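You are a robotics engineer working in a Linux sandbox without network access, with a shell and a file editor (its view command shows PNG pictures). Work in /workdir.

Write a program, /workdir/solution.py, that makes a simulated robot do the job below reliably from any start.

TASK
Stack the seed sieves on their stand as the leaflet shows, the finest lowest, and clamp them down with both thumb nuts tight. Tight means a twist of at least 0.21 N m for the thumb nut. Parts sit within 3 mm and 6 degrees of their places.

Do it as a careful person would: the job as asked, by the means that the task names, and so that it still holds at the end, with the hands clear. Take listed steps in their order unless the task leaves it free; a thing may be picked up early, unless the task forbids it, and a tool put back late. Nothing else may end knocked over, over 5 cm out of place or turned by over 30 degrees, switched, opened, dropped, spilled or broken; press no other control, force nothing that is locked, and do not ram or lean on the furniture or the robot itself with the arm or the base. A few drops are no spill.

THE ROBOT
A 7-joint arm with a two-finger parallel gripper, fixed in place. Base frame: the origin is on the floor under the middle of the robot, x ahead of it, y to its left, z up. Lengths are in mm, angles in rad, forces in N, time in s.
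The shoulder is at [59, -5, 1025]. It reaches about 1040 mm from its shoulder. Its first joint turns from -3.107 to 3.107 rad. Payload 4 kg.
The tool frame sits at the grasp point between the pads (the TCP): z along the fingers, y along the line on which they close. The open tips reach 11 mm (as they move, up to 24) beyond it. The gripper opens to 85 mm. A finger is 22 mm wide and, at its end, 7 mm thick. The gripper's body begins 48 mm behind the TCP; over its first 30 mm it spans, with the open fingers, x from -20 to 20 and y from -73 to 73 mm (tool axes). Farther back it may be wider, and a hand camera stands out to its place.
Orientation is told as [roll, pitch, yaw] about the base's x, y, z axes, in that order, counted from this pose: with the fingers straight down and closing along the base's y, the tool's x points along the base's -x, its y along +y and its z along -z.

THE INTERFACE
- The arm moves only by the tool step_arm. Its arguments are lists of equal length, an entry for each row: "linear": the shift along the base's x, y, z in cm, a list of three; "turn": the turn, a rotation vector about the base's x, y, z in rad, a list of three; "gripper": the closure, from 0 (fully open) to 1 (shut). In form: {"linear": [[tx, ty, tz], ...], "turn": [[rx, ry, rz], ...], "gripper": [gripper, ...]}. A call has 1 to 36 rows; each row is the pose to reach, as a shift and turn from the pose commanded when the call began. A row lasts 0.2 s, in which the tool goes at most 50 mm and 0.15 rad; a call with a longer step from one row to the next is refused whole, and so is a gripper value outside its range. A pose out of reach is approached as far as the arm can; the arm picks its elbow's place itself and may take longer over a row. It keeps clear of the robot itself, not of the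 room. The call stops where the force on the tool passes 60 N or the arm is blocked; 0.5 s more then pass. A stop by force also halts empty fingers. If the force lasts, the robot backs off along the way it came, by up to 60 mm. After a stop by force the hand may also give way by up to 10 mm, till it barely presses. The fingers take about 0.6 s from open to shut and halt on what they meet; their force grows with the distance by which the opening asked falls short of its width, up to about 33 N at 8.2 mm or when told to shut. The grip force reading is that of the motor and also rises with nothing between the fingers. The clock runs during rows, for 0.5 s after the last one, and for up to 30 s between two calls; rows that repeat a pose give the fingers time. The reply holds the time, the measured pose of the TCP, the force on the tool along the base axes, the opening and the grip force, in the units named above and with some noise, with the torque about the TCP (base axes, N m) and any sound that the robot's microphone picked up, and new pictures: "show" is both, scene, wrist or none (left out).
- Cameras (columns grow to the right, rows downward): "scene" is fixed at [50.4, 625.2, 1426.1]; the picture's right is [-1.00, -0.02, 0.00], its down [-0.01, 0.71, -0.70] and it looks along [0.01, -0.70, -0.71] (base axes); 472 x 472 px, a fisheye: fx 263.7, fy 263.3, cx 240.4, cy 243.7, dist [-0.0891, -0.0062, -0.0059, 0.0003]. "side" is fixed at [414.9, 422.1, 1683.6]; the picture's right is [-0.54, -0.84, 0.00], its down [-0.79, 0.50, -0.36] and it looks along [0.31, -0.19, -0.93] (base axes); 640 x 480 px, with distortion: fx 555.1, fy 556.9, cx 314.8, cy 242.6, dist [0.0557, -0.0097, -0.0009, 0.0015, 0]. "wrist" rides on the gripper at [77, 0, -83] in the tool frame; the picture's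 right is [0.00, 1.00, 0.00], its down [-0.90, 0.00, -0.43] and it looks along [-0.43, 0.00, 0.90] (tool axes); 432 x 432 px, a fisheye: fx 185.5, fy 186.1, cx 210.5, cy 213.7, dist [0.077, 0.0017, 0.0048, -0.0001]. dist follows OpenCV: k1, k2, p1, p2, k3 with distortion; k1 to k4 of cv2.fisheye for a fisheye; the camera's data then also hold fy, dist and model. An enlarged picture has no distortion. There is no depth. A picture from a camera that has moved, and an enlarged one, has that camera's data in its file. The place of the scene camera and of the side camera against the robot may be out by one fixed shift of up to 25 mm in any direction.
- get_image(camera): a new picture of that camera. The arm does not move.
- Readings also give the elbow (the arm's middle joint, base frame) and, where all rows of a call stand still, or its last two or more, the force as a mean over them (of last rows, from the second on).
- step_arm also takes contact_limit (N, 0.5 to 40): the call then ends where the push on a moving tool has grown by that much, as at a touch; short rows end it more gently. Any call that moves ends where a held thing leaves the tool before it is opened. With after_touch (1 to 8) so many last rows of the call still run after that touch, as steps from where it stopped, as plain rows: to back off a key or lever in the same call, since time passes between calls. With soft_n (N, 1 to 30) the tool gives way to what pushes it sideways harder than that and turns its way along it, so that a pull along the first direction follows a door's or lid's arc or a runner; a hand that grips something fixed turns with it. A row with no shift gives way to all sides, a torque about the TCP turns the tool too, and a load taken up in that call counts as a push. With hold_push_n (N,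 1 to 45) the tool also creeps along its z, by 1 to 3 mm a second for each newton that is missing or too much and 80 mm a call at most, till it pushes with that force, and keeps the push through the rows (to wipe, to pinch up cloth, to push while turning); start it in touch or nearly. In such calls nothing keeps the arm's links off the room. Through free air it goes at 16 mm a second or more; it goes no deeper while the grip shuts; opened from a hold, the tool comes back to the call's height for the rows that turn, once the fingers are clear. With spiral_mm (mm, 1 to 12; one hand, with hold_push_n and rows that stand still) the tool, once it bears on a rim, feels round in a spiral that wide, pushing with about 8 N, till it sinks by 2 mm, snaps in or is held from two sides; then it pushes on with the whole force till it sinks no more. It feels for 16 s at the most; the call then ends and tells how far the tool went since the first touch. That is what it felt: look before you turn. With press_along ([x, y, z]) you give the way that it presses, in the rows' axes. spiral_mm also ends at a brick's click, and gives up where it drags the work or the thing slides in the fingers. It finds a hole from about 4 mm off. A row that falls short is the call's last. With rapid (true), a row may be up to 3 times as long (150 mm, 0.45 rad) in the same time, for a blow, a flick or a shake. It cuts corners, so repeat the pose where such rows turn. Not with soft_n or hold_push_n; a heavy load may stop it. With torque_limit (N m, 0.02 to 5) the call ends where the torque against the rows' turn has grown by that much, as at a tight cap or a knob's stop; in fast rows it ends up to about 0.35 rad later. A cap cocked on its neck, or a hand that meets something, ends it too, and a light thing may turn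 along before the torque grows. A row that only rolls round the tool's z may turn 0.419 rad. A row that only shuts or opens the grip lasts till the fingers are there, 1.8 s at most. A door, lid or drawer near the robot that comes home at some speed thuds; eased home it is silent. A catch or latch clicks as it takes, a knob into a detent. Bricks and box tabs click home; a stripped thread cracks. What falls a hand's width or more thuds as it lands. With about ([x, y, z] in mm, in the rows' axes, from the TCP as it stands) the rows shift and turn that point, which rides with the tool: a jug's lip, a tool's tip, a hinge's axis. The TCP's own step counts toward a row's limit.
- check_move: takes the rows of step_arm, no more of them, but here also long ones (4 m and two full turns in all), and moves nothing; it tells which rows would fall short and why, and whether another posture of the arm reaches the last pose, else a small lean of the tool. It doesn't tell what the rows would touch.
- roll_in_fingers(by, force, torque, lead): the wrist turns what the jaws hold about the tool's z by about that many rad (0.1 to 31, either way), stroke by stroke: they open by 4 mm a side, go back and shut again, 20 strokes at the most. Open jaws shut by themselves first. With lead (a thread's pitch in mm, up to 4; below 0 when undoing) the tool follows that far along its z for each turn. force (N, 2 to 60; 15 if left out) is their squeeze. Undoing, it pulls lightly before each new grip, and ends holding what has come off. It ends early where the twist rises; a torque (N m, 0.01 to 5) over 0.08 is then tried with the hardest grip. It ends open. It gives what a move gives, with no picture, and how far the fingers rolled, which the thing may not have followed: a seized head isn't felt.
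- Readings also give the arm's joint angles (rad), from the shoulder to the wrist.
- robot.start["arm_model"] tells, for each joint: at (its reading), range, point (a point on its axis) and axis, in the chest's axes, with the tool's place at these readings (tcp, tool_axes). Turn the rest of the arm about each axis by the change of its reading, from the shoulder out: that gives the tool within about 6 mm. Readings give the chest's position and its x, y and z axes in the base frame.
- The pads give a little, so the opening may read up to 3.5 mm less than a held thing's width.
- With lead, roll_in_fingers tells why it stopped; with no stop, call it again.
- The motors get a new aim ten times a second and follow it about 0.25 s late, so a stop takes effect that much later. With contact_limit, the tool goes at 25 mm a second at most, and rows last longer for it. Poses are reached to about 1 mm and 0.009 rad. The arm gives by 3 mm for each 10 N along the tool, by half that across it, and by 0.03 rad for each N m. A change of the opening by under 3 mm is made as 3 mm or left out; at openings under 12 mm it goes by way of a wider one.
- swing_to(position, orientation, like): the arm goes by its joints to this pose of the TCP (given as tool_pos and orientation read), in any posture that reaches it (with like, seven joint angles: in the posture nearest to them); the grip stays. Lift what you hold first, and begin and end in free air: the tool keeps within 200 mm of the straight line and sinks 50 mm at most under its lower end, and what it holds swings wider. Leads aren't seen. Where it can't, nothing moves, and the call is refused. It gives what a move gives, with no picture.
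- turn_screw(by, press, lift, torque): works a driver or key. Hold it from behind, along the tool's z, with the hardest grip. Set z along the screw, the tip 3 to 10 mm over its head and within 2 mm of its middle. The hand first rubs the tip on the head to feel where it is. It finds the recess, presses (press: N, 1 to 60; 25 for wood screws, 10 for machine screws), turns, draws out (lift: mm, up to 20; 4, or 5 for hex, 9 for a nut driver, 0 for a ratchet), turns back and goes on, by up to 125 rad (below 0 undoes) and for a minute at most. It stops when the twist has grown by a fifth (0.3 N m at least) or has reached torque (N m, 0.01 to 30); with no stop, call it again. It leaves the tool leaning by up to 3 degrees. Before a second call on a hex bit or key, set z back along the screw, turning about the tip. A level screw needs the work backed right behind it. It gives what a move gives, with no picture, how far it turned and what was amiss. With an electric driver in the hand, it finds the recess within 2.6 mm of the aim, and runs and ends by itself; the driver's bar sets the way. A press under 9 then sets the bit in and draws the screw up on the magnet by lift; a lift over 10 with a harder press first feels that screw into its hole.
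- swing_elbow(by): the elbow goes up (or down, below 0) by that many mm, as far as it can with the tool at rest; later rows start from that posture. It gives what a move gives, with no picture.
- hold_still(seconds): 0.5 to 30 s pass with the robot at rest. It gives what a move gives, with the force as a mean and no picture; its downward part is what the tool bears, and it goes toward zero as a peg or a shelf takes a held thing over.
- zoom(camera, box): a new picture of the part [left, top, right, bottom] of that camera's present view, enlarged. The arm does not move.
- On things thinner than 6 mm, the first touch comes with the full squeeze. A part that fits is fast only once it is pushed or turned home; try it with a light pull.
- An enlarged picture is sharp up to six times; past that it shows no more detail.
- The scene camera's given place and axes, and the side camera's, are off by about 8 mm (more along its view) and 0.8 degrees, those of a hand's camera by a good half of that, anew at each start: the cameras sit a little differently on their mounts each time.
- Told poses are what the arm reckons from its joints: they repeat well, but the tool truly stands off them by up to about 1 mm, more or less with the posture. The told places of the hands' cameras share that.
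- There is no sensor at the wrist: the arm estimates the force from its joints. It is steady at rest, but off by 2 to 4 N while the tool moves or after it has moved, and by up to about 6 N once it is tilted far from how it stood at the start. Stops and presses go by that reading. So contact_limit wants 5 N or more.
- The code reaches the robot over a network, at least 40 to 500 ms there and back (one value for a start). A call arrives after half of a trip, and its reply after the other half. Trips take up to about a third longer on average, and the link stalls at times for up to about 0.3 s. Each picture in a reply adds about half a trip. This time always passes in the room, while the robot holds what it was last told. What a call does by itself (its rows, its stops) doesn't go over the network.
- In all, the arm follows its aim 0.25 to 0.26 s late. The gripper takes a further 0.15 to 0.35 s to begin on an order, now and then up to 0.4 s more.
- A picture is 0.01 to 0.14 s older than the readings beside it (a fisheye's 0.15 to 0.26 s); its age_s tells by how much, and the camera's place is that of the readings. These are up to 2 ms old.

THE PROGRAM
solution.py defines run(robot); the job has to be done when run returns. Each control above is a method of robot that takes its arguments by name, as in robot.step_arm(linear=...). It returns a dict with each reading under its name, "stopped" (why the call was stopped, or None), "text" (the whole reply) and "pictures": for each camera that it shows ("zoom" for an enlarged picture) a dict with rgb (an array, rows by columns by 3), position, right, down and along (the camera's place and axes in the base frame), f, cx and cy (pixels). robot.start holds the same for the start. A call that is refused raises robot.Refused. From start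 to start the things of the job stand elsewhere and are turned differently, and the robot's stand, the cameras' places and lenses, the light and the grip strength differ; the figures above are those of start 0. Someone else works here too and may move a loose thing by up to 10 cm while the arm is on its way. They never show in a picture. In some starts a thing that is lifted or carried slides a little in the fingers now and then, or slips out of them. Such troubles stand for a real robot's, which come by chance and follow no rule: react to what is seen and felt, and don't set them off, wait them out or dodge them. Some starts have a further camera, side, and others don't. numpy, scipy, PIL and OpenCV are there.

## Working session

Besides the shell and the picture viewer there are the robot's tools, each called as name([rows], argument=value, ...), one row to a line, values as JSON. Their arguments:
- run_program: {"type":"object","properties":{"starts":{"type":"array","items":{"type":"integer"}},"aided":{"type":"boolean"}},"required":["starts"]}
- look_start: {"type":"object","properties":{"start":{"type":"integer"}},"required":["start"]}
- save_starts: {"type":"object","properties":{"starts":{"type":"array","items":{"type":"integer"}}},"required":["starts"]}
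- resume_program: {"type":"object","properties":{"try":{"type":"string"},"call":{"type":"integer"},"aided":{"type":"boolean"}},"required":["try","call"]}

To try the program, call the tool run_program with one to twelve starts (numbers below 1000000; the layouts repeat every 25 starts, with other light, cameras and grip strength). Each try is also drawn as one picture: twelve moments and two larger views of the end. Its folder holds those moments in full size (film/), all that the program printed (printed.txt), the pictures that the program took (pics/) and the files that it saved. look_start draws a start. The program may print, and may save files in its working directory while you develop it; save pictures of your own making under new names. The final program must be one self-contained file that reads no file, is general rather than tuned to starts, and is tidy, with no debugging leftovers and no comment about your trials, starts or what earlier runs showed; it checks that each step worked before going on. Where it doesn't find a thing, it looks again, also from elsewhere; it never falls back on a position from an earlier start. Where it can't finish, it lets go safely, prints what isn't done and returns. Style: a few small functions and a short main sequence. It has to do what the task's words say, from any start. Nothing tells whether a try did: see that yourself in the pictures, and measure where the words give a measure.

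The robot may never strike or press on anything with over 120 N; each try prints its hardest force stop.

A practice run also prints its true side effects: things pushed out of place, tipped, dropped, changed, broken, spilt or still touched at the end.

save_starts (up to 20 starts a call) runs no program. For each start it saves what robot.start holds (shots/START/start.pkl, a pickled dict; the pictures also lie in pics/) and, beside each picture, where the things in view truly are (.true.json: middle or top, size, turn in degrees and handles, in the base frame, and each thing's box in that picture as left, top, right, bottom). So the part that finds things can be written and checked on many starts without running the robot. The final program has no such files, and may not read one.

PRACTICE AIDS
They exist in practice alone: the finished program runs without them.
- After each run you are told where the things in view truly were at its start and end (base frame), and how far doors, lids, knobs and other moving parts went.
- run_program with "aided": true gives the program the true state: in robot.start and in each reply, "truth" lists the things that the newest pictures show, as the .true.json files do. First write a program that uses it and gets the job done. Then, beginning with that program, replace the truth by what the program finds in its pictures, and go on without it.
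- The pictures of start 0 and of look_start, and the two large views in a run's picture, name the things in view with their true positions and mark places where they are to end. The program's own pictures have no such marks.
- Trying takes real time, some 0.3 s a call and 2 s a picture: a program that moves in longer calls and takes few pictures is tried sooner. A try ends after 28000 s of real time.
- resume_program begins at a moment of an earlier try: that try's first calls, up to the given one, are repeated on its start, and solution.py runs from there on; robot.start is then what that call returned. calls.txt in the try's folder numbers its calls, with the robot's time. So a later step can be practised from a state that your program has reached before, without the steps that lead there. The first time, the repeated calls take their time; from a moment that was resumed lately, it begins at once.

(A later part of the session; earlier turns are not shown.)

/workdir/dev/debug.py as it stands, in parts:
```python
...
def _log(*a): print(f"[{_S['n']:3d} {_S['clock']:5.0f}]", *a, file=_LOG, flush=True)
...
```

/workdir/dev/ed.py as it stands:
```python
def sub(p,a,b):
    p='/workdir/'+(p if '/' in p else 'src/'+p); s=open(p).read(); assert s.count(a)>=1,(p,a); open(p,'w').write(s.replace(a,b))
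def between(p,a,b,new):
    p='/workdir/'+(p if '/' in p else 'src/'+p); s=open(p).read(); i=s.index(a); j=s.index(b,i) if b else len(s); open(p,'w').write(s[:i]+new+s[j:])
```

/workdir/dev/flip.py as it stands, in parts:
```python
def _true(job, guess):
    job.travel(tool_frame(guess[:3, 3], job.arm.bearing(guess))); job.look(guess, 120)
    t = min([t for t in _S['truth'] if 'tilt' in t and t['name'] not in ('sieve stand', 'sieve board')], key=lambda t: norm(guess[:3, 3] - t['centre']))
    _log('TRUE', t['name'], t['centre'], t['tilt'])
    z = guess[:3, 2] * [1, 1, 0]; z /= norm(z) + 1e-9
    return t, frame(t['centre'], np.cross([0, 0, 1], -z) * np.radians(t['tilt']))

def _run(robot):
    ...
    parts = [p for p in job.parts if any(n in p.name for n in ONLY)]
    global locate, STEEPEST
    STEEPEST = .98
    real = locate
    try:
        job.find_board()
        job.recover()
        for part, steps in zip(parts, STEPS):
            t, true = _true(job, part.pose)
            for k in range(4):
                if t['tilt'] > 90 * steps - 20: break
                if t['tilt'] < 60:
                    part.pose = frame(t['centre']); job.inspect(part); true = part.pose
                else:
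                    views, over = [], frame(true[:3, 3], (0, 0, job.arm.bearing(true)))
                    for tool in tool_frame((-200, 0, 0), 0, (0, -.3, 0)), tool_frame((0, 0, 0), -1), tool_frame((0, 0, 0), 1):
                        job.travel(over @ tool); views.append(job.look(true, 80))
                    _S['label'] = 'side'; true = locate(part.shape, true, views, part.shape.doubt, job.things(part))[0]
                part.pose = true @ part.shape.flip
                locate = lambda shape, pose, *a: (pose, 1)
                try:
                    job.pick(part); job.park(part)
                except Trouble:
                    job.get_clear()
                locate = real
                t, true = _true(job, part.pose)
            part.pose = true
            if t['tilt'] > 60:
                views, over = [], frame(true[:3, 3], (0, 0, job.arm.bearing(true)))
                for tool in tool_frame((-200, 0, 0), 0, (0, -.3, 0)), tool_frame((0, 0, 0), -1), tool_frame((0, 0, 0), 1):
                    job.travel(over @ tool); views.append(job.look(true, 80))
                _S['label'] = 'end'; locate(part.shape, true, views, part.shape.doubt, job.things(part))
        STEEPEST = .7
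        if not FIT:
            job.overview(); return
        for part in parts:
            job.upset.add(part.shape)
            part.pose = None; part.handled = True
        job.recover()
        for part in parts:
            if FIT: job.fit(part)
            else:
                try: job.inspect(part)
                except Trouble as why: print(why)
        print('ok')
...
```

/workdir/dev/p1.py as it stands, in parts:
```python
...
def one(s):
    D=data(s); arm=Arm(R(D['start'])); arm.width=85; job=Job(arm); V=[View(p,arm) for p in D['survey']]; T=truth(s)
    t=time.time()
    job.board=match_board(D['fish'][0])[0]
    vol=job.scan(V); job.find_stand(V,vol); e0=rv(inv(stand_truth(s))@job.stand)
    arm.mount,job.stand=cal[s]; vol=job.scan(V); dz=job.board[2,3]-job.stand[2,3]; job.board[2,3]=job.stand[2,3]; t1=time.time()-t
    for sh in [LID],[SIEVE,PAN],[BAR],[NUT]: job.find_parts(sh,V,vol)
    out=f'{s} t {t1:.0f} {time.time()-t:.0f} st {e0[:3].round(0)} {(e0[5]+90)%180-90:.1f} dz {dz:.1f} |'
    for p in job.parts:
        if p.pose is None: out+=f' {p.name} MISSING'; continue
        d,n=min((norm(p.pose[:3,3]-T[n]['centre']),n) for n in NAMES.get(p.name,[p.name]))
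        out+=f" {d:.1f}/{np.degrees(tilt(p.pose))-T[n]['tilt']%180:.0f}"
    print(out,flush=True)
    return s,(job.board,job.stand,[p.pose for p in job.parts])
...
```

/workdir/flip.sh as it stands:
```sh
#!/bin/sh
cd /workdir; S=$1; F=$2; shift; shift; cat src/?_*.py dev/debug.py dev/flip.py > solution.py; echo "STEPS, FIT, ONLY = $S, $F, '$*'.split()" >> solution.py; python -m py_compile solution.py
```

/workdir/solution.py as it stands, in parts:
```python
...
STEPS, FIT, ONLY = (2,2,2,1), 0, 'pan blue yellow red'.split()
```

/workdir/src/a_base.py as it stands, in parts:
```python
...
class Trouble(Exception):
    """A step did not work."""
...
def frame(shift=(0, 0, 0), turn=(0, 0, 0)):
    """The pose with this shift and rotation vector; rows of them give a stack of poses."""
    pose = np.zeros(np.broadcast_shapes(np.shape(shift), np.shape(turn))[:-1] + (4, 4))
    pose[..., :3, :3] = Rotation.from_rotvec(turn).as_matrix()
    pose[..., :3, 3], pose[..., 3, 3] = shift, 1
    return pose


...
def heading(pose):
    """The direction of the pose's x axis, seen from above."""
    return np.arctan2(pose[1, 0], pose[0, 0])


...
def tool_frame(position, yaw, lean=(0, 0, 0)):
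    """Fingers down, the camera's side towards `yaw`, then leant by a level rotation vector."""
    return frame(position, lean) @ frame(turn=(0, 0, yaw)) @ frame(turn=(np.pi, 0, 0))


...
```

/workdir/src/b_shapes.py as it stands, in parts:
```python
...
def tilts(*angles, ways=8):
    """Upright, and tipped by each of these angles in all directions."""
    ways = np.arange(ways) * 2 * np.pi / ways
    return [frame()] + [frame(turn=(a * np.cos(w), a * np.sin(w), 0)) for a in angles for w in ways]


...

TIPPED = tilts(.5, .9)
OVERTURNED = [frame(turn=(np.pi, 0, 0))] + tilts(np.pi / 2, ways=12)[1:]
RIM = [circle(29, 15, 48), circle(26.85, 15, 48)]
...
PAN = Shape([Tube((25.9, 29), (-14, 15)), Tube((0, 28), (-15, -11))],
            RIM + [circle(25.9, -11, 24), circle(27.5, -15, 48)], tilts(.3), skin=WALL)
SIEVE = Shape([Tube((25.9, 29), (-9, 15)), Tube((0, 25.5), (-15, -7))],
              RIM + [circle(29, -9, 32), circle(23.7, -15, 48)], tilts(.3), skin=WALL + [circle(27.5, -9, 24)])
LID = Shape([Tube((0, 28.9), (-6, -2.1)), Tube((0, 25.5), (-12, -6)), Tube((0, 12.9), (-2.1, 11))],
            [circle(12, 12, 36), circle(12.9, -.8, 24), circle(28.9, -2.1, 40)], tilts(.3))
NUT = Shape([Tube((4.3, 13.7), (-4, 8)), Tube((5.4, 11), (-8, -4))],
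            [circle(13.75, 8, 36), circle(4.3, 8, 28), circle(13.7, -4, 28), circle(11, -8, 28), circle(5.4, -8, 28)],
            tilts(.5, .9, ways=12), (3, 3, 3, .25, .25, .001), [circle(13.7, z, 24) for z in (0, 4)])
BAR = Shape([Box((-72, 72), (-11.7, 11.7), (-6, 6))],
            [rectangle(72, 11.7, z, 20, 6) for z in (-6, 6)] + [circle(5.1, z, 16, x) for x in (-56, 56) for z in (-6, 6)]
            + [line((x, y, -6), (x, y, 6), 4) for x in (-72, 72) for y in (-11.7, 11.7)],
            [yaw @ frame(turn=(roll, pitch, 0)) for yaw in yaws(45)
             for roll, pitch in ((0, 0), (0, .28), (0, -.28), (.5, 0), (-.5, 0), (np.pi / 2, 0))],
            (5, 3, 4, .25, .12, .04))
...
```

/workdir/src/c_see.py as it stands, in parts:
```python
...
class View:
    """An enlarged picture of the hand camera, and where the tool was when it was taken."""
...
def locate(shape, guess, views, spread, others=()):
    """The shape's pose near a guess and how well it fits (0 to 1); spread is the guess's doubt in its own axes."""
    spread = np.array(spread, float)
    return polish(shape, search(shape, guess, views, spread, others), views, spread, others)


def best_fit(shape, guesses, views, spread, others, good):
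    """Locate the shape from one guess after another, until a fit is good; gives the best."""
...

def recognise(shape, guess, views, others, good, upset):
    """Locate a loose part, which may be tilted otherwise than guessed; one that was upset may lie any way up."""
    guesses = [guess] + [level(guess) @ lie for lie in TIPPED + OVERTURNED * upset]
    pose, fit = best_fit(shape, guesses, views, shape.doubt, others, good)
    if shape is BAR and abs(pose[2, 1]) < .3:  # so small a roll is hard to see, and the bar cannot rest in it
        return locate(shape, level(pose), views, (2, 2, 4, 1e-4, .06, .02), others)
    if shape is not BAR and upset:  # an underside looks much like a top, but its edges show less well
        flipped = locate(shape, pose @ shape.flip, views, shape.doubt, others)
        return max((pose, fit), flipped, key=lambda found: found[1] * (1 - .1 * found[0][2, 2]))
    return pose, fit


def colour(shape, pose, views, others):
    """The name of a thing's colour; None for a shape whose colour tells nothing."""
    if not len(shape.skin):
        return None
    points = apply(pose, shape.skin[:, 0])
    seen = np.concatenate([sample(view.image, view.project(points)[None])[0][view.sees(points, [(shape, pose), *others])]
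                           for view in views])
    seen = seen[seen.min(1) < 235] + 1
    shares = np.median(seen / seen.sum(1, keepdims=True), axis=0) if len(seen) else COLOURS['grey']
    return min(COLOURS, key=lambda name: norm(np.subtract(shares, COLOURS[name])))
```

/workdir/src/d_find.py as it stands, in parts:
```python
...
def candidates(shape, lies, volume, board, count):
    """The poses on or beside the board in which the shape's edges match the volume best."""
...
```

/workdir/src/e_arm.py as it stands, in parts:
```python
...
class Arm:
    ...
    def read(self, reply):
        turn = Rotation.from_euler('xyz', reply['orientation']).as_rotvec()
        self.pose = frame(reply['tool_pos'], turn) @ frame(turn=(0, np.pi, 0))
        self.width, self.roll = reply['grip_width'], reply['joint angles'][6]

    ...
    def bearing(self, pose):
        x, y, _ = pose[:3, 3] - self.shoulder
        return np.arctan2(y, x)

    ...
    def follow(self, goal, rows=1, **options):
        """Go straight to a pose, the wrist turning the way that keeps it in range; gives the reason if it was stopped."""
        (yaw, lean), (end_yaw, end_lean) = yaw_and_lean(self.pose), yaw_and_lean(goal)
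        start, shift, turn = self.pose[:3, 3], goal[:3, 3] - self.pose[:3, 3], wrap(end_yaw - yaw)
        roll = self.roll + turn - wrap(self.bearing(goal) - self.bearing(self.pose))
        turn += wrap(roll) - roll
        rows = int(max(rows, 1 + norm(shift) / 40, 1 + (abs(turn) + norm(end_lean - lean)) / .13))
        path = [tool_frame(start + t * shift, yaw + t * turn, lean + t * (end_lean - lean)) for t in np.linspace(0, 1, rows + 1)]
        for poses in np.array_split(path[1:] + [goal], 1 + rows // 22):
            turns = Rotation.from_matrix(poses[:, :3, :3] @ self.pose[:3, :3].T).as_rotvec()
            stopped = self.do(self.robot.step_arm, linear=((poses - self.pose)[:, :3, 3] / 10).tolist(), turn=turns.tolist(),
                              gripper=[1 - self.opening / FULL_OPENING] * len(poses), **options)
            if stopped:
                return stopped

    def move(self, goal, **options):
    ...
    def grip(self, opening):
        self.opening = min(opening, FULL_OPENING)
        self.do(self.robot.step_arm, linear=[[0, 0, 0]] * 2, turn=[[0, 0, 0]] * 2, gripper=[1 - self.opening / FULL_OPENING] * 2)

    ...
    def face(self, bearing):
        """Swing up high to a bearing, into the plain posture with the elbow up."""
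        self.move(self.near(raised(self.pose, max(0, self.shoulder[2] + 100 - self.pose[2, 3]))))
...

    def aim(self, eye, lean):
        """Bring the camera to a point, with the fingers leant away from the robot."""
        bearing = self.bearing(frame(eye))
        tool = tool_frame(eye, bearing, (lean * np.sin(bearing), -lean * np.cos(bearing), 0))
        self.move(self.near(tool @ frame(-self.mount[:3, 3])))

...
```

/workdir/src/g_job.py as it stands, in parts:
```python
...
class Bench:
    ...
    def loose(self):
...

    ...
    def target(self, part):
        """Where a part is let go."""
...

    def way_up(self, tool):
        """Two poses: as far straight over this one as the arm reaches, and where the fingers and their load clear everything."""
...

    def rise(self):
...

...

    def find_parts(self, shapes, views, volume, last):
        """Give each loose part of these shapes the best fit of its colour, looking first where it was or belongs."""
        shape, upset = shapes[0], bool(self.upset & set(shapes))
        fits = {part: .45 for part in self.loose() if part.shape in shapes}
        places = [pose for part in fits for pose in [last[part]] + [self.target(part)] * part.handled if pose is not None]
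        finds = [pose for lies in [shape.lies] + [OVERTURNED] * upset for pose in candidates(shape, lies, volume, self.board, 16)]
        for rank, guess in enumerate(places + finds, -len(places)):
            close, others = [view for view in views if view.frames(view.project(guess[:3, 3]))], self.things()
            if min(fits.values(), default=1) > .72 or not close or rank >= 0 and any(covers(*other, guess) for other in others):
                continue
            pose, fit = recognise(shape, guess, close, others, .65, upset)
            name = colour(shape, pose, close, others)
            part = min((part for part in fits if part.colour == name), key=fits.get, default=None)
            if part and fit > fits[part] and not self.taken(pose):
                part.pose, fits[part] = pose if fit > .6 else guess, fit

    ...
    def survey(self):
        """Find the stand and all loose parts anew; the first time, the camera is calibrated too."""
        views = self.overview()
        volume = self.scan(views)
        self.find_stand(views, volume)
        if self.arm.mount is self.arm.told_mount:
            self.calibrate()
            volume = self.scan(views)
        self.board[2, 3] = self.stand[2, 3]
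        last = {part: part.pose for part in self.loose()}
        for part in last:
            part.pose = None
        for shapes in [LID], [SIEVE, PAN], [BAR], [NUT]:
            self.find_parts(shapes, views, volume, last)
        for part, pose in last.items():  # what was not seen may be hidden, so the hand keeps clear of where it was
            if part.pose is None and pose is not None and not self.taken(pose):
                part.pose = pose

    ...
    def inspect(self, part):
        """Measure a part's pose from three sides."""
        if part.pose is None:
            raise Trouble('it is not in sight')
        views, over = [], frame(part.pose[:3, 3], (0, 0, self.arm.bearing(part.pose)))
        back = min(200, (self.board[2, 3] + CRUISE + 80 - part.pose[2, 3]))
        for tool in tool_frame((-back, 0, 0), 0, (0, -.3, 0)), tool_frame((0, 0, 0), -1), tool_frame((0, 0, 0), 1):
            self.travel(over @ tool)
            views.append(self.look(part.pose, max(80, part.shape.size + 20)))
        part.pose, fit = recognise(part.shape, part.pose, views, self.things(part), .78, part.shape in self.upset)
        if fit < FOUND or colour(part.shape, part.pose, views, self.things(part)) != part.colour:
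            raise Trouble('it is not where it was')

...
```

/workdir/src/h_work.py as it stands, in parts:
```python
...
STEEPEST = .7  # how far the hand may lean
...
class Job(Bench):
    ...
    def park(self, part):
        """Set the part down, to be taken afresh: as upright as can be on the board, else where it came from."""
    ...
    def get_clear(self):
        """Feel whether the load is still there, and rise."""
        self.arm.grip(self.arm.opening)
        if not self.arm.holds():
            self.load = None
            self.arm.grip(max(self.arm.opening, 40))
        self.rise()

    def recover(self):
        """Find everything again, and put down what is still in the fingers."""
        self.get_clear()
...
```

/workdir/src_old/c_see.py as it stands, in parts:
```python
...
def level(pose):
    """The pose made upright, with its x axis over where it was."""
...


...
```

```bash
cd /workdir && for f in runs/01[79]_*/log.txt; do echo -n "$(basename $(dirname $f)) "; grep ADVANCE $f | sed 's/.*j \[//; s/\]//' | awk '{printf "%s/%s ", $3,$6}' | cut -c1-190; echo; done
```

```text
017_start100 -0.3/1.9 -0./1.7 -0.1/1.7 0./1.7 -0.1/1.7 0.2/0.5 0.1/1.7 0./1.7 0.1/1.7 0./1.7 -0./1.3 0./1.7 0.2/1.7 0.1/1.7 0./1.7 0./1.7 0.2/1.7 -0./1.8 0.1/1.6 

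017_start102 -0.1/1.6 0./1.4 -0.1/1.4 0./1.4 -0.1/1.4 0./1.4 -0.1/1.4 -0./1.4 -0.1/1.4 0.2/1.5 0.2/1.4 0.1/1.4 0.3/1.4 0.3/1.4 0.1/1.4 0.3/1.8 0.3/1.4 0.1/1.6 0.2/1.4 0.4/1.5 -0.3/1.4 -0.1/1.8 -0./1.4 

017_start103 -0.2/1.6 -0.1/1.4 -0.2/1.4 -0.1/1.4 -0.2/1.4 0./1.3 -0.1/1.4 0.1/1.4 -0.1/1.4 0.2/1.4 0.1/1.4 0.3/1.4 0.1/1.4 0.4/1.6 0.1/1.4 0.2/1.4 0.4/1.4 -0.3/1.4 -0./1.4 

017_start106 -0.3/1.7 -0./1.5 0./1.4 -0.2/1.4 -0.2/1.5 -0.2/1.4 -0.2/1.5 -0./1.5 -0.1/1.5 -0./1.5 -0.1/1.5 0./1.5 -0.1/1.5 0.1/1.5 -0./1.5 0.4/1.5 0.7/1.4 0.9/1.7 1.1/1.7 1.2/1.8 1.4/1.8 1.5/1.8 

017_start107 -0.2/1.4 -0.1/1.3 -0./1.2 -0.2/1.2 -0./1.2 -0.2/1.2 0.2/1.3 0./1.2 0.2/1.2 -0./1.2 0.2/1.3 0./1.2 0.3/1.2 0./1.2 0.4/1.2 0.1/1.2 0.2/1.2 0.2/1.2 0.1/1.2 0.1/1.2 0.3/1.2 0.4/0.8 

017_start110 -0.3/1.7 -0.1/1.5 -0.2/1.5 -0./1.6 -0.1/1.5 -0./1.5 -0.1/1.6 0./1.6 -0.1/1.5 -0./1.4 -0.1/1.5 0.2/1.6 -0./1.6 0.2/1.8 0./1.3 0.1/1.5 0.4/1. -0.2/1.6 -0.1/1.6 0./1.6 

017_start111 -0.3/1.8 -0.1/1.5 -0.2/1.5 -0.1/1.5 -0.2/1.5 0./1.7 0.1/1. 0.1/1.5 -0./1.5 0.1/1.5 -0./1.5 0.1/1.4 0./1.5 0.2/1.5 0./1.5 0.2/1.3 0.3/1.5 0.4/1.7 -0.2/1.6 0./1.4 

017_start112 -0./1.8 0.2/1.5 -0.2/1.5 0.2/1.5 -0.2/1.5 0.2/1.5 -0.2/1.5 0.1/1.5 -0.2/1.5 0.1/1.1 -0.1/1.5 0.2/1.5 -0./1.5 0.4/1.6 0.6/1.5 0.9/1.6 1.1/1.5 1.2/1.8 1.4/1.8 1.4/1.9 

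017_start115 -0.4/1.6 -0.3/1.3 -0.2/1.3 -0.5/1.3 -0.1/1.3 -0.4/1.3 -0.3/1.2 -0.1/1.3 -0.4/1.3 0./1.3 -0.3/1.3 -0.1/1.3 -0.3/1.3 0./1.2 -0.3/1.3 0.1/1.8 0.3/1.4 -0.2/1.3 -0./1.2 0.1/1.3 0.4/1.3 

017_start117 -0.2/1.6 0./1.4 -0.1/1.4 0./1.4 -0.1/1.4 -0./1.4 -0.1/1.4 0./1.4 -0.1/1.4 0.1/1.4 0./1.4 0.3/1.5 0.1/1.4 0.5/1.5 0.8/1.5 1./1.5 1.2/1.5 1.4/1.8 1.5/1.8 1.5/1.8 

017_start122 -0.2/1.9 -0./1.7 -0./1.6 -0./1.7 0./1.7 -0./1.7 0./1.7 -0./1.7 0./1.5 0.1/1.8 -0./1.7 0.1/1.7 0./1.7 0.2/1.7 0./1.7 0.1/1.4 0.1/1.4 -0./1.3 -0.1/1.5 0.2/1.5 

017_start124 -0./1.7 0.1/1.5 -0.3/1.5 0.1/1.5 -0.3/1.5 0.1/1.6 0.2/1.5 -0.1/1.5 0.1/1.5 -0.1/1.5 0.2/1.3 -0.1/1.5 0.1/1.5 -0.1/1.4 0.3/0.8 0.4/1.4 0.1/1.5 0.3/1.4 -0.3/1.3 

019_start156 -0.3/1.7 -0.5/1.5 -0.5/1.5 -0.4/1.6 -0.4/1.5 -0.2/1.5 -0.3/1.5 -0.4/1.5 -0.4/1.5 -0.3/1.5 -0.3/1.5 -0.1/1.5 -0.2/1.5 0.1/1.9 0./1.4 0.2/1.5 0.5/0.9 -0.2/1.5 -0.1/1.4 

019_start162 -0.1/1.7 0./1.5 -0.3/1.5 -0./1.6 0.2/1.5 -0.1/1.5 -0./1.5 -0.3/1.5 -0.2/1.5 -0.4/1.5 -0.1/1.1 -0.2/1.5 0.1/1.5 -0./1.5 0.4/1.9 0.5/1.5 0.3/1.5 0.6/1.4 -0.3/1.4 -0.1/1.2 

019_start165 -0./1.6 -0.5/1.3 -0.8/1.4 -0.5/1.4 -0.9/1.4 -0.8/1.4 -1.1/1.5 -0.7/1.4 -1./1.5 -0.7/1.5 -1./1.5 -0.7/1.4 -1./1.5 -0.4/1.9 -0.2/1.3 -0.7/1.4 -0.7/1.3 -0.6/1.3 0.3/1.2 0.1/1.3 0.4/1.2 0.4/1.1 

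019_start167 -0.2/1.6 0./1.4 -0.2/1.4 -0./1.4 -0.2/1.4 -0.4/1.4 -0.5/1.5 -0.6/1.5 -0.6/1.5 -0.4/1.4 -0.5/1.5 -0.3/1.4 -0.5/1.5 0.1/1.5 0.6/1.4 0.2/1.4 0.3/1.4 0.6/1.3 -0.3/1.5 -0.1/1.4 

019_start172 -0.2/1.9 -0.1/1.8 -0.1/1.7 0.2/1.9 0.3/1.7 0.2/1.8 0.3/1.7 0.4/1.8 0.4/1.7 0.4/1.7 0.4/1.7 0.6/1.7 0.6/1.8 0.8/1.8 1.1/1.7 1./1.7 0.1/1.4 -0.2/1.4 -0.1/1.8 -0./1.5 

019_start174 -0.1/1.7 0./1.5 -0.4/1.5 -0.4/1.5 -0.5/1.5 -0.3/1.3 -0.4/1.5 -0.3/1.5 -0.5/1.5 -0.2/1.3 -0.4/1.5 -0.2/1.4 -0.4/1.5 0.1/0.9 -0.1/1.5 0./1.3 -0.3/1.3 -0./1.7 0.1/1.8 0.2/1.6 0.3/1.5 0.2/1.7 0.
```

```bash
cd /workdir && export OMP_NUM_THREADS=1 OPENBLAS_NUM_THREADS=1 && python - <<'E'
import sys; sys.path.insert(0,'dev')
from ed import *
between('c_see.py','def recognise','def colour','''def recognise(shape, guess, views, others, good, upset):
    """Locate a loose part, which may be tilted otherwise than guessed, or even upside down if it was upset."""
    pose, fit = best_fit(shape, [guess] + [level(guess) @ lie for lie in tilts(.5, .9)], views, shape.doubt, others, good)
    if shape is BAR and abs(pose[2, 1]) < .3:  # so small a roll is hard to see, and the bar cannot rest in it
        return locate(shape, level(pose), views, (2, 2, 4, 1e-4, .06, .02), others)
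    if upset and shape in (PAN, SIEVE, NUT):
        favour = -.1 if shape is NUT else .07  # for the top; the edges of a nut's underside are faint
        flipped = locate(shape, pose @ shape.flip, views, shape.doubt, others)
        return max((pose, fit), flipped, key=lambda found: found[1] * (1 + favour * found[0][2, 2]))
    return pose, fit


''')
sub('b_shapes.py','TIPPED = tilts(.5, .9)\n','')
between('g_job.py','    def find_parts','        for rank, guess','''    def find_parts(self, shape, views, volume, last):
        """Give each loose part of this shape the best fit of its colour, looking first where it was or belongs."""
        fits, upset = {part: .45 for part in self.loose() if part.shape is shape}, shape in self.upset
        places = [pose for part in fits for pose in [last[part]] + [self.target(part)] * part.handled if pose is not None]
        finds = [pose for lies in [shape.lies] + [OVERTURNED] * upset for pose in candidates(shape, lies, volume, self.board, 16)]
''')
sub('g_job.py',"""        for shapes in [LID], [SIEVE, PAN], [BAR], [NUT]:
            self.find_parts(shapes, views, volume, last)""","""        for shape in LID, SIEVE, PAN, BAR, NUT:
            self.find_parts(shape, views, volume, last)""")
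sub('g_job.py',"""            raise Trouble('it is not in sight')
        views, over""","""            raise Trouble('it is not in sight')
        self.arm.untwist()
        views, over""")
sub('e_arm.py',"self.width, self.roll = reply['grip_width'], reply['joint angles'][6]","self.width, self.joints = reply['grip_width'], reply['joint angles']")
sub('e_arm.py',"roll = self.roll + turn","roll = self.joints[6] + turn")
sub('e_arm.py',"    def aim(self",'''    def untwist(self):
        """Go back to the plain posture if the elbow has strayed or the wrist has flipped."""
        if abs(self.joints[2]) > .5 or self.joints[5] < 0:
            self.face(self.bearing(self.pose))

    def aim(self''')
sub('h_work.py','''        """Feel whether the load is still there, and rise."""''','''        """Feel whether the load is still there, rise, and set the hand upright."""''')
sub('h_work.py','''            self.arm.grip(max(self.arm.opening, 40))
        self.rise()
''','''            self.arm.grip(max(self.arm.opening, 40))
        with suppress(Trouble):
            self.rise()
        self.arm.move(self.way_up(tool_frame(self.arm.pose[:3, 3], heading(self.arm.pose)))[1])
''')
sub('dev/p1.py',"View(p,arm)","View(p,arm,())")
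sub('dev/p1.py',"for sh in [LID],[SIEVE,PAN],[BAR],[NUT]: job.find_parts(sh,V,vol)","for sh in LID,SIEVE,PAN,BAR,NUT: job.find_parts(sh,V,vol,{p:None for p in job.parts})")
E
cd dev; timeout 578 python p1.py 2>&1 | cut -c1-170
```

```text
50 t 12 25 st [-0.  0. -6.] 0.0 dz -1.1 | 1.2/0 1.0/0 1.1/4 1.2/0 1.2/0 1.0/1 0.9/0 1.5/1 1.0/0
52 t 12 41 st [ 3.  1. -3.] 0.6 dz -1.1 | 1.4/0 1.0/0 0.3/3 1.2/3 0.9/1 0.9/0 1.0/0 0.9/1 1.4/2
53 t 12 30 st [-2.  4.  3.] -1.7 dz -1.1 | 0.8/0 0.4/0 2.7/3 1.5/4 0.8/2 0.4/0 0.8/2 0.5/1 2.8/2
51 t 12 121 st [-1. -0.  9.] -0.0 dz -0.9 | 1.5/0 0.6/0 1.4/0 0.4/0 2.0/1 0.9/1 0.9/1 0.7/1 1.3/1
55 t 12 25 st [ 3. -3.  4.] -0.1 dz -1.5 | 1.3/0 1.1/0 1.1/1 2.1/3 0.9/1 0.8/0 1.1/0 1.2/2 1.1/1
54 t 12 61 st [4. 0. 5.] 1.3 dz -1.0 | 2.0/1 1.5/1 1.2/2 2.1/3 2.0/1 1.9/1 1.3/-1 2.0/1 1.1/1
56 t 12 25 st [ -1. -10.   1.] 0.6 dz -1.2 | 0.4/0 0.6/0 0.1/0 1.3/3 0.2/0 0.6/1 0.8/-3 0.3/0 0.3/2
57 t 12 24 st [-5.  2. -2.] 0.0 dz -1.2 | 1.1/1 1.4/3 1.0/4 1.5/0 0.5/2 0.9/0 0.8/0 1.4/1 0.7/0
58 t 12 24 st [5. 4. 3.] 0.6 dz -1.4 | 0.5/0 0.9/0 0.5/0 1.2/2 0.6/1 0.9/0 1.0/-0 0.6/1 1.5/3
60 t 12 26 st [-5. -3. -4.] -1.1 dz -1.2 | 0.7/1 1.5/0 2.0/3 1.3/3 1.4/3 1.4/0 0.8/1 1.4/0 1.2/2
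59 t 11 50 st [-3.  8.  7.] -0.7 dz -0.8 | 1.2/0 0.9/0 0.8/2 1.7/3 0.7/1 1.2/1 0.8/0 0.9/0 0.8/2
61 t 12 24 st [-5.  3.  7.] -1.3 dz -1.1 | 1.9/0 0.9/0 0.9/2 1.6/0 1.8/0 1.4/0 0.9/0 0.8/1 1.8/-0
62 t 11 23 st [-1. -2. 10.] -0.8 dz -1.0 | 1.5/0 1.3/0 0.8/-0 0.3/3 0.2/0 0.7/1 0.4/1 1.4/1 0.8/1
64 t 11 23 st [-1. -2. -8.] -0.2 dz -1.1 | 1.6/0 2.1/1 0.7/-0 1.8/4 1.3/0 1.9/0 1.3/-0 2.0/1 1.8/1
65 t 12 71 st [-2.  1. -2.] 0.2 dz -0.9 | 1.1/1 1.4/1 1.7/2 2.3/2 1.2/1 2.1/1 1.7/1 1.6/1 2.1/4
63 t 12 138 st [-0. -3. -3.] 0.4 dz -1.5 | 1.5/0 1.6/0 2.0/0 1.6/0 1.8/0 1.1/1 1.4/11 0.8/1 1.5/1
67 t 13 25 st [-5. -4. -4.] 0.6 dz -1.5 | 0.9/0 1.5/0 0.9/3 0.7/3 0.6/0 1.1/1 0.6/0 0.6/1 1.8/1
69 t 12 25 st [ 2. -1. 13.] 0.7 dz -1.2 | 1.1/0 0.9/0 1.3/0 1.0/0 1.0/0 0.7/1 0.5/0 1.2/0 0.7/0
66 t 12 102 st [-3.  0.  6.] -0.9 dz -1.0 | 1.4/1 1.4/1 1.0/-0 1.5/2 0.8/1 1.8/1 2.4/-14 2.2/1 1.1/1
70 t 11 24 st [ 2. -1. -6.] -0.2 dz -1.3 | 1.0/1 1.5/0 1.2/0 1.2/0 1.3/3 1.1/1 0.6/0 1.2/1 0.7/1
71 t 12 30 st [-0. -7.  8.] 0.6 dz -1.6 | 1.1/1 1.0/0 1.6/-0 1.6/3 2.1/3 1.1/1 1.7/-2 1.0/1 0.9/1
```

```bash
cd /workdir && python - <<'E'
import sys; sys.path.insert(0,'dev')
from ed import *
sub('dev/flip.py',"""        for part in parts:
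            if FIT: job.fit(part)""","""        _log('JOB BEGINS')
        for part in job.parts if FIT == 2 else parts:
            if FIT: job.fit(part)""")
sub('dev/flip.py',"            t, true = _true(job, part.pose)\n            for k","            STEEPEST = .98 if part.shape is SIEVE else .7\n            t, true = _true(job, part.pose)\n            for k")
sub('dev/flip.py',"                    part.pose = frame(t['centre']); job.inspect(part); true = part.pose\n","                    part.pose = frame(t['centre'])\n                    with suppress(Trouble): job.inspect(part)\n                    true = part.pose\n")
sub('dev/flip.py',"                    job.get_clear()\n","                    job.get_clear()\n                    if job.load: job.park(part)\n")
E
./flip.sh "(2,2,2,1)" 2 pan blue first second
```

```text
(no output)
```

run_program(starts=[4,5,8,27], aided=true)

```text
start 4: the program ran to its end; ended at 1883 s after 993 calls; force stops 0; side effects: none; picture: runs/023_start4/film.png
truly, at the start (base frame, mm): sieve stand middle [629.0, 140.0, 842.0], turned -90.0 degrees; catch pan middle [611.0, 285.0, 764.0], turned -177.0 degrees; blue sieve middle [723.0, -59.0, 764.0], turned 34.0 degrees; green sieve middle [491.0, 98.0, 764.0], turned -178.0 degrees; yellow sieve middle [571.0, -3.0, 764.0], turned -157.0 degrees; red sieve middle [719.0, 309.0, 764.0], turned -114.0 degrees; sieve lid middle [531.0, 240.0, 761.0], turned 11.0 degrees; clamp bar middle [761.0, 151.0, 763.0], turned -62.0 degrees; thumb nut middle [486.0, 370.0, 757.0], turned -49.0 degrees; thumb nut middle [573.0, -73.0, 757.0], turned -157.0 degrees; sieve board middle [639.0, 140.0, 750.0], turned -90.0 degrees
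truly, at the end (base frame, mm): sieve stand middle [629.0, 140.0, 842.0], turned -90.0 degrees; catch pan middle [629.0, 141.0, 780.0], turned -104.0 degrees; blue sieve middle [628.0, 141.0, 804.0], turned -116.0 degrees; green sieve middle [628.0, 140.0, 828.0], turned -145.0 degrees; yellow sieve middle [628.0, 141.0, 852.0], turned -105.0 degrees; red sieve middle [629.0, 141.0, 876.0], turned -85.0 degrees; sieve lid middle [628.0, 141.0, 897.0], turned -6.0 degrees; clamp bar middle [628.0, 141.0, 916.0], turned 90.0 degrees; thumb nut middle [547.0, 381.0, 764.0], turned -120.0 degrees; thumb nut middle [513.0, -106.0, 763.0], turned -88.0 degrees
catch pan: it is not where it was
blue sieve: it is not where it was
first thumb nut: it is not where it was
first thumb nut: it is not where it was
first thumb nut: it is not where it was
first thumb nut: it is not where it was
first thumb nut: it is not where it was
first thumb nut: it is not where it was
first thumb nut: it is not where it was
first thumb nut: it is not where it was
first thumb nut: it is not where it was
Stopped: the first thumb nut did not get to its place

start 5: the program ran to its end; ended at 2210 s after 969 calls; force stops 0; side effects: none; picture: runs/023_start5/film.png
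truly, at the start (base frame, mm): sieve stand middle [556.0, 115.0, 842.0], turned 180.0 degrees; catch pan middle [498.0, 276.0, 764.0], turned -90.0 degrees; blue sieve middle [630.0, -94.0, 764.0], turned -123.0 degrees; green sieve middle [539.0, 408.0, 764.0], turned 85.0 degrees; yellow sieve middle [498.0, 6.0, 764.0], turned -90.0 degrees; red sieve middle [611.0, 314.0, 764.0], turned 4.0 degrees; sieve lid middle [603.0, 6.0, 761.0], turned -90.0 degrees; clamp bar middle [440.0, 59.0, 755.0], turned -94.0 degrees; thumb nut middle [620.0, 404.0, 757.0], turned 33.0 degrees; thumb nut middle [507.0, -51.0, 757.0], turned -96.0 degrees; sieve board middle [583.0, 141.0, 750.0], turned -90.0 degrees
truly, at the end (base frame, mm): sieve stand middle [556.0, 115.0, 842.0], turned 180.0 degrees; catch pan middle [557.0, 115.0, 780.0], turned -84.0 degrees; blue sieve middle [557.0, 115.0, 804.0], turned 20.0 degrees; green sieve middle [557.0, 114.0, 828.0], turned 77.0 degrees; yellow sieve middle [557.0, 115.0, 852.0], turned -79.0 degrees; red sieve middle [557.0, 115.0, 876.0], turned -13.0 degrees; sieve lid middle [556.0, 115.0, 897.0], turned -62.0 degrees; clamp bar middle [556.0, 114.0, 916.0], turned 0.0 degrees; thumb nut middle [461.0, 384.0, 764.0], turned 90.0 degrees; thumb nut middle [459.0, -95.0, 764.0], turned 121.0 degrees
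catch pan: it is not where it was
first thumb nut: it is not where it was
first thumb nut: it is not where it was
first thumb nut: it is not where it was
first thumb nut: it is not where it was
first thumb nut: it is not where it was
first thumb nut: it is not where it was
first thumb nut: it is not where it was
first thumb nut: it is not where it was
first thumb nut: it is not where it was
Stopped: the first thumb nut did not get to its place

start 8: the program ran to its end; ended at 2959 s after 1144 calls; force stops 0; side effects: none; picture: runs/023_start8/film.png
truly, at the start (base frame, mm): sieve stand middle [729.0, 40.0, 842.0], turned -90.0 degrees; catch pan middle [654.0, 175.0, 764.0], turned -90.0 degrees; blue sieve middle [738.0, -194.0, 764.0], turned -157.0 degrees; green sieve middle [574.0, 253.0, 762.0], turned 77.0 degrees; yellow sieve middle [630.0, -44.0, 764.0], turned -165.0 degrees; red sieve middle [737.0, 181.0, 764.0], turned -54.0 degrees; sieve lid middle [759.0, -95.0, 761.0], turned -90.0 degrees; clamp bar middle [872.0, 126.0, 762.0], turned -111.0 degrees; thumb nut middle [740.0, 325.0, 749.0], turned -111.0 degrees; thumb nut middle [662.0, -121.0, 757.0], turned -72.0 degrees
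truly, at the end (base frame, mm): sieve stand middle [730.0, 40.0, 842.0], turned -90.0 degrees; catch pan middle [731.0, 40.0, 780.0], turned -6.0 degrees; blue sieve middle [731.0, 40.0, 804.0], turned -51.0 degrees; green sieve middle [731.0, 40.0, 828.0], turned 131.0 degrees; yellow sieve middle [731.0, 40.0, 852.0], turned -101.0 degrees; red sieve middle [731.0, 40.0, 876.0], turned -39.0 degrees; sieve lid middle [730.0, 40.0, 897.0], turned -77.0 degrees; clamp bar middle [730.0, 40.0, 916.0], turned -90.0 degrees; thumb nut middle [730.0, 96.0, 930.0], turned 104.0 degrees; thumb nut middle [730.0, -16.0, 930.0], turned -1.0 degrees; sieve board middle [739.0, 40.0, 750.0], turned -90.0 degrees
catch pan: it is not where it was
catch pan: stopped in row 5: the held thing left the tool; the commanded pose is now the measured one
catch pan: it is not where it was
second thumb nut: stopped in row 5: the held thing left the tool; the commanded pose is now the measured one
second thumb nut: stopped in row 4: the force on the tool changed by as much as was asked; the commanded pose now lies on the row's line, as far along as the tool got
second thumb nut: stopped in row 4: the force on the tool changed by as much as was asked; the commanded pose now lies on the row's line, as far along as the tool got
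second thumb nut: stopped in row 4: the force on the tool changed by as much as was asked; the commanded pose now lies on the row's line, as far along as the tool got
second thumb nut: stopped in row 4: the force on the tool changed by as much as was asked; the commanded pose now lies on the row's line, as far along as the tool got
ok

start 27: the program ran to its end; ended at 321 s after 143 calls; force stops 0; side effects: none; picture: runs/023_start27/film.png
truly, at the start (base frame, mm): sieve stand middle [629.0, 140.0, 842.0], turned -90.0 degrees; catch pan middle [528.0, 220.0, 764.0], turned -84.0 degrees; blue sieve middle [613.0, -94.0, 764.0], turned 32.0 degrees; green sieve middle [570.0, 370.0, 764.0], turned 140.0 degrees; yellow sieve middle [554.0, 5.0, 764.0], turned -90.0 degrees; red sieve middle [639.0, 265.0, 764.0], turned -159.0 degrees; sieve lid middle [652.0, -5.0, 761.0], turned 87.0 degrees; clamp bar middle [777.0, 319.0, 755.0], turned 112.0 degrees; thumb nut middle [521.0, 158.0, 757.0], turned -9.0 degrees; thumb nut middle [524.0, -90.0, 757.0], turned -87.0 degrees; clear tube middle [726.0, -275.0, 806.0], turned -90.0 degrees
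truly, at the end (base frame, mm): sieve stand middle [629.0, 140.0, 842.0], turned -90.0 degrees; catch pan middle [531.0, 266.0, 764.0], turned -1.0 degrees; blue sieve middle [699.0, -76.0, 802.0], turned 10.0 degrees; green sieve middle [570.0, 370.0, 764.0], turned 140.0 degrees; yellow sieve middle [554.0, 5.0, 764.0], turned -90.0 degrees; red sieve middle [639.0, 265.0, 764.0], turned -159.0 degrees; sieve lid middle [706.0, -72.0, 761.0], turned 91.0 degrees; clamp bar middle [777.0, 319.0, 755.0], turned 112.0 degrees; thumb nut middle [521.0, 158.0, 757.0], turned -9.0 degrees; thumb nut middle [524.0, -90.0, 757.0], turned -87.0 degrees; clear tube middle [726.0, -275.0, 806.0], turned -90.0 degrees
Stopped: stopped in row 6: the force on the tool changed by as much as was asked; the commanded pose now lies on the row's line, as far along as the tool got
```

```bash
cd /workdir && for s in 4 5; do echo == $s; grep -E "TRUE" runs/023_start$s/log.txt | sed 's/^\[[^]]*\]//' | tr '\n' ';'; echo; sed -n '/JOB BEGINS/,$p' runs/023_start$s/log.txt | grep -E "ADVANCE (catch|blue|first)|TROUBLE|inspect (PAN|NUT)|inspect SIEVE.*blue|park \[|survey|thud" | sed 's/step_arm stopped in //; s/moved \[[^]]*\]//; s/^\[[^]]*\]//; s/ j \[.*//' | cut -c1-125 | head -32; done
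```

```text
== 4
 TRUE catch pan [611.0, 285.0, 764.0] 0; TRUE catch pan [580.0, 367.0, 779.0] 90; TRUE catch pan [589.0, 356.0, 764.0] 180; TRUE blue sieve [723.0, -59.0, 764.0] 0; TRUE blue sieve [718.0, -25.0, 764.0] 0; TRUE blue sieve [703.0, -76.0, 779.0] 90; TRUE blue sieve [699.0, -82.0, 764.0] 180; TRUE thumb nut [486.0, 370.0, 757.0] 0; TRUE thumb nut [640.0, 279.0, 764.0] 90; TRUE thumb nut [633.0, 283.0, 757.0] 180; TRUE thumb nut [573.0, -73.0, 757.0] 0; TRUE thumb nut [513.0, -106.0, 763.0] 90;
 ADVANCE catch pan
   fit#15 inspect PAN q 0.64  tilt 0.9 err [ 0.2  0.  -0.6] true tilt 180 catch pan
   park [556.  361.5 791.9] tool tilt 39.0 part tilt 78.0
 ADVANCE catch pan
   fit#17 inspect PAN q 0.09  tilt 16.6 err [37.4 39.2  5.3] true tilt 0 catch pan
 !!! TROUBLE in inspect it is not where it was
 survey 131s [('catch', [518.0, 335.0, 763.0]), ('blue ', [700.0, -82.0, 764.0]), ('green', [491.0, 98.0, 763.0]), ('yello', 
 ADVANCE catch pan
   fit#19 inspect PAN q 0.81  tilt 0.9 err [-0.5  0.2 -0.2] true tilt 0 catch pan
 ADVANCE catch pan
   fit#25 inspect PAN q 0.75  tilt 0.2 err [0.4 0.7 0.7] true tilt 0 catch pan
 ADVANCE blue sieve
   fit#26 inspect SIEVE q 0.72  tilt 0.1 err [0.6 0.3 0.8] true tilt 180 blue sieve
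   park [699.7 -84.  790.8] tool tilt 39.0 part tilt 77.0
 ADVANCE blue sieve
   fit#28 inspect SIEVE q 0.10  tilt 63.8 err [-6.5 61.6  2.8] true tilt 14 blue sieve
 !!! TROUBLE in inspect it is not where it was
 survey 94s [('blue ', [699.0, -148.0, 760.0]), ('green', [491.0, 99.0, 762.0]), ('yello', [571.0, -2.0, 763.0]), ('red s', [
 ADVANCE blue sieve
   fit#30 inspect SIEVE q 0.90  tilt 13.8 err [0.4 0.9 0.4] true tilt 14 blue sieve
 ADVANCE blue sieve
   fit#36 inspect SIEVE q 0.96  tilt 0.1 err [0.1 1.1 0.1] true tilt 0 blue sieve
 ADVANCE first thumb nut
   fit#72 inspect NUT q 0.63  tilt 0.4 err [-0.3  0.4  0.5] true tilt 180 thumb nut
   park [556.  374.2 785.4] tool tilt 39.0 part tilt 78.0
 ADVANCE first thumb nut
   fit#74 inspect NUT q 0.42  tilt 6.5 err [-2.4  1.4 -4.6] true tilt 90 thumb nut
 !!! TROUBLE in inspect it is not where it was
 survey 187s [('first', [545.0, 382.0, 759.0]), ('secon', [513.0, -108.0, 762.0])]
 ADVANCE first thumb nut
   fit#76 inspect NUT q 0.41  tilt 5.5 err [-2.7  1.8 -5.5] true tilt 90 thumb nut
 !!! TROUBLE in inspect it is not where it was
== 5
 TRUE catch pan [498.0, 276.0, 764.0] 0; TRUE catch pan [482.0, 273.0, 779.0] 90; TRUE catch pan [476.0, 271.0, 764.0] 180; TRUE blue sieve [630.0, -94.0, 764.0] 0; TRUE blue sieve [630.0, -44.0, 764.0] 0; TRUE blue sieve [698.0, -98.0, 764.0] 0; TRUE blue sieve [641.0, -51.0, 764.0] 0; TRUE blue sieve [626.0, -41.0, 764.0] 0; TRUE thumb nut [620.0, 404.0, 757.0] 0; TRUE thumb nut [458.0, 384.0, 764.0] 90; TRUE thumb nut [460.0, 381.0, 757.0] 180; TRUE thumb nut [507.0, -51.0, 757.0] 0; TRUE thumb nut [459.0, -95.0, 764.0] 90;
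 ADVANCE catch pan
   fit#15 inspect PAN q 0.82  tilt 0.3 err [-0.1  0.8  0.1] true tilt 180 catch pan
   park [479.2 271.6 792.2] tool tilt 39.0 part tilt 78.0
 ADVANCE catch pan
   fit#17 inspect PAN q 0.09  tilt 85.7 err [-36.1 -21.1  10.1] true tilt 0 catch pan
 !!! TROUBLE in inspect it is not where it was
 survey 129s [('catch', [518.0, 289.0, 765.0]), ('blue ', [627.0, -40.0, 764.0]), ('green', [537.0, 409.0, 762.0]), ('yello',
 ADVANCE catch pan
   fit#19 inspect PAN q 0.84  tilt 0.2 err [-0.4  0.9  0.2] true tilt 0 catch pan
 ADVANCE catch pan
   fit#25 inspect PAN q 0.84  tilt 0.4 err [ 0.5  0.2 -0.3] true tilt 0 catch pan
 ADVANCE blue sieve
   fit#26 inspect SIEVE q 0.82  tilt 0.1 err [0.1 1.  0. ] true tilt 0 blue sieve
 ADVANCE blue sieve
   fit#32 inspect SIEVE q 0.85  tilt 0.3 err [-0.2  0.2  0.1] true tilt 0 blue sieve
 ADVANCE first thumb nut
   fit#69 inspect NUT q 0.73  tilt 0.3 err [-0.3  0.3 -0. ] true tilt 180 thumb nut
   park [471.3 380.  784.7] tool tilt 39.0 part tilt 78.0
 ADVANCE first thumb nut
   fit#71 inspect NUT q 0.35  tilt 21.4 err [-4.1  1.5 -3.2] true tilt 90 thumb nut
 !!! TROUBLE in inspect it is not where it was
 survey 186s [('first', [457.0, 385.0, 761.0]), ('secon', [458.0, -95.0, 757.0])]
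 ADVANCE first thumb nut
   fit#73 inspect NUT q 0.39  tilt 15.9 err [-4.   1.5 -4.8] true tilt 90 thumb nut
 !!! TROUBLE in inspect it is not where it was
 survey 164s [('first', [458.0, -95.0, 757.0]), ('secon', None)]
 ADVANCE first thumb nut
   fit#75 inspect NUT q 0.28  tilt 7.3 err [-2. -1. -4.] true tilt 90 thumb nut
 !!! TROUBLE in inspect it is not where it was
 survey 181s [('first', [457.0, -96.0, 760.0]), ('secon', None)]
 ADVANCE first thumb nut
   fit#77 inspect NUT q 0.34  tilt 18.3 err [-2.2 -2.5 -3. ] true tilt 90 thumb nut
```

```bash
cd /workdir && sed -n '/JOB BEGINS/,$p' runs/023_start8/log.txt | sed -n '/ADVANCE first/,$p' | grep -E "ADVANCE|TROUBLE|inspect NUT|park \[|hold \[|survey|thud|step_arm" | sed 's/step_arm stopped in //; s/moved \[[^]]*\]//; s/ j \[.*//; s/the force on the tool changed by as much as was ask//' | cut -c1-135 | head -70
```

```text
[729  1685] ADVANCE first thumb nut
[735  1698]   fit#76 inspect NUT q 0.84  tilt 0.3 err [ 0.1 -0.6  0. ] true tilt 180 thumb nut
[735  1698]   hold [ 15.9   0.  -17.9  -0.  141.4   0. ] flat False 27.5 tool [659.2 278.5 774.9] 38.6 1s
[740  1719]     row 21:    [659.7, 278.5, 774.0] F [-1.5, -1.5, -0.5] w 40.0
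[742  1723]   park [607.9 290.2 784.7] tool tilt 39.0 part tilt 78.0
[746  1743]     row 17:    [607.5, 290.6, 784.2] F [0.4, -1.3, -1.1] w 27.3
[749  1748] ADVANCE first thumb nut
[757  1766]   fit#78 inspect NUT q 0.86  tilt 89.9 err [ 0.2 -0.3 -1. ] true tilt 90 thumb nut
[757  1766]   hold [-14.    0.   12.4  -0.  -53.5  -0. ] flat False 27.5 tool [621.4 272.  777. ] 36.6 0s
[765  1792]   park [668.6 278.9 776.1] tool tilt 39.0 part tilt 15.0
[768  1810]     row 16:    [669.2, 278.8, 774.8] F [-1.0, -0.5, -0.8] w 28.1
[771  1816] ADVANCE first thumb nut
[777  1827]   fit#80 inspect NUT q 0.78  tilt 1.1 err [-0.6 -0.3  0.7] true tilt 0 thumb nut
[777  1827]   hold [ 0.   0.  19.1 -0.   0.   0. ] flat True 27.5 tool [674.8 278.8 776.8] 1.1 0s
[796  1871]     row 21:    [729.8, 96.3, 959.6] F [-0.4, -0.8, 0.2] w 26.8
[800  1876] ADVANCE first thumb nut
[806  1887]   fit#86 inspect NUT q 0.88  tilt 0.5 err [ 0.2 -0.1 -0.9] true tilt 0 thumb nut
[827  2114]   fit#88 inspect NUT q 0.84  tilt 0.8 err [ 0.6  0.2 -0.2] true tilt 0 thumb nut
[827  2114] ADVANCE second thumb nut
[833  2128]   fit#89 inspect NUT q 0.84  tilt 89.9 err [-0.5 -0.8 -1. ] true tilt 90 thumb nut
[833  2128]   hold [-13.4   0.   13.2  -0.  -50.   -0. ] flat False 27.5 tool [ 615.7 -211.   776.4] 39.9 0s
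[841  2153]   park [ 606.8 -199.2  776.3] tool tilt 39.0 part tilt 11.0
[844  2172]     row 17:    [606.9, -198.6, 775.7] F [-1.2, -1.6, -1.0] w 27.3
[847  2177] ADVANCE second thumb nut
[853  2188]   fit#91 inspect NUT q 0.86  tilt 0.4 err [ 0.2 -0.8  0.2] true tilt 0 thumb nut
[853  2188]   hold [ 0.   0.  19.1 -0.   0.   0. ] flat True 27.5 tool [ 615.  -198.7  776.3] 0.4 0s
[862  2213]     row 5: the held thing left the tool; the commanded pose is  thud  [697.0, -68.3, 981.6] F [0.4, -0.8, -0.7] w 0.0
[862  2213] !!! TROUBLE in put stopped in row 5: the held thing left the tool; the commanded pose is now the measured one
[893  2237] survey 47s [('secon', [671.0, -92.0, 763.0])]
[893  2237] ADVANCE second thumb nut
[899  2283]   fit#95 inspect NUT q 0.84  tilt 89.8 err [-0.5 -0.4 -0.6] true tilt 90 thumb nut
[899  2283]   hold [18.   0.  13.7 -0.  57.   0. ] flat False 27.5 tool [666.5 -77.8 781. ] 34.8 2s
[903  2300]     row 4: e   [665.8, -78.7, 860.5] F [-1.0, -1.0, -2.3] w 40.0
[903  2300] !!! TROUBLE in pick stopped in row 4: ed; the commanded pose now lies on the row's line, as far along as the tool got
[935  2328] survey 19s [('secon', [671.0, -91.0, 763.0])]
[935  2328] ADVANCE second thumb nut
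[941  2362]   fit#97 inspect NUT q 0.79  tilt 89.9 err [-0.4 -0.5 -0.9] true tilt 90 thumb nut
[941  2362]   hold [18.   0.  13.7 -0.  57.   0. ] flat False 27.5 tool [666.6 -78.  780.8] 34.6 2s
[945  2379]     row 4: e   [666.8, -81.6, 856.6] F [0.0, -0.8, -2.5] w 40.0
[945  2379] !!! TROUBLE in pick stopped in row 4: ed; the commanded pose now lies on the row's line, as far along as the tool got
[977  2408] survey 19s [('secon', [671.0, -92.0, 763.0])]
[977  2408] ADVANCE second thumb nut
[983  2442]   fit#99 inspect NUT q 0.84  tilt 90.0 err [-0.5 -0.7 -0.7] true tilt 90 thumb nut
[983  2442]   hold [18.   0.  13.7 -0.  57.   0. ] flat False 27.5 tool [666.5 -78.2 781. ] 34.5 2s
[987  2459]     row 4: e   [666.0, -80.7, 859.9] F [-1.9, -2.0, -1.9] w 40.0
[987  2459] !!! TROUBLE in pick stopped in row 4: ed; the commanded pose now lies on the row's line, as far along as the tool got
[1019  2488] survey 19s [('secon', [671.0, -92.0, 763.0])]
[1019  2488] ADVANCE second thumb nut
[1027  2526]   fit#101 inspect NUT q 0.82  tilt 89.9 err [-0.4 -0.5 -1. ] true tilt 90 thumb nut
[1027  2526]   hold [18.   0.  13.7 -0.  57.   0. ] flat False 27.5 tool [666.6 -78.  780.7] 34.5 2s
[1031  2544]     row 4: e   [666.4, -80.4, 860.4] F [-2.4, -2.2, -1.3] w 40.0
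[1031  2544] !!! TROUBLE in pick stopped in row 4: ed; the commanded pose now lies on the row's line, as far along as the tool got
[1063  2572] survey 18s [('secon', [671.0, -92.0, 763.0])]
[1063  2572] ADVANCE second thumb nut
[1069  2604]   fit#103 inspect NUT q 0.85  tilt 89.8 err [-0.4 -0.3 -0.7] true tilt 90 thumb nut
[1069  2604]   hold [18.7  0.  12.6 -0.  60.5  0. ] flat False 27.5 tool [666.6 -78.9 781.6] 31.3 2s
[1077  2633]   park [ 615.8 -209.6  779.7] tool tilt 39.0 part tilt 22.0
[1080  2649]     row 18:    [615.6, -209.5, 777.7] F [-0.8, -0.2, 3.0] w 27.3
[1083  2654] ADVANCE second thumb nut
[1089  2667]   fit#105 inspect NUT q 0.92  tilt 1.2 err [ 0.  -0.9  0.3] true tilt 0 thumb nut
[1089  2667]   hold [ 0.   0.  19.1 -0.   0.   0. ] flat True 27.5 tool [ 615.6 -204.9  776.4] 1.2 0s
[1112  2712] ADVANCE second thumb nut
[1118  2723]   fit#111 inspect NUT q 0.84  tilt 0.4 err [ 0.3 -0.3 -0.9] true tilt 0 thumb nut
[1139  2948]   fit#113 inspect NUT q 0.86  tilt 0.2 err [ 0.5 -0.1 -0.2] true tilt 0 thumb nut
```

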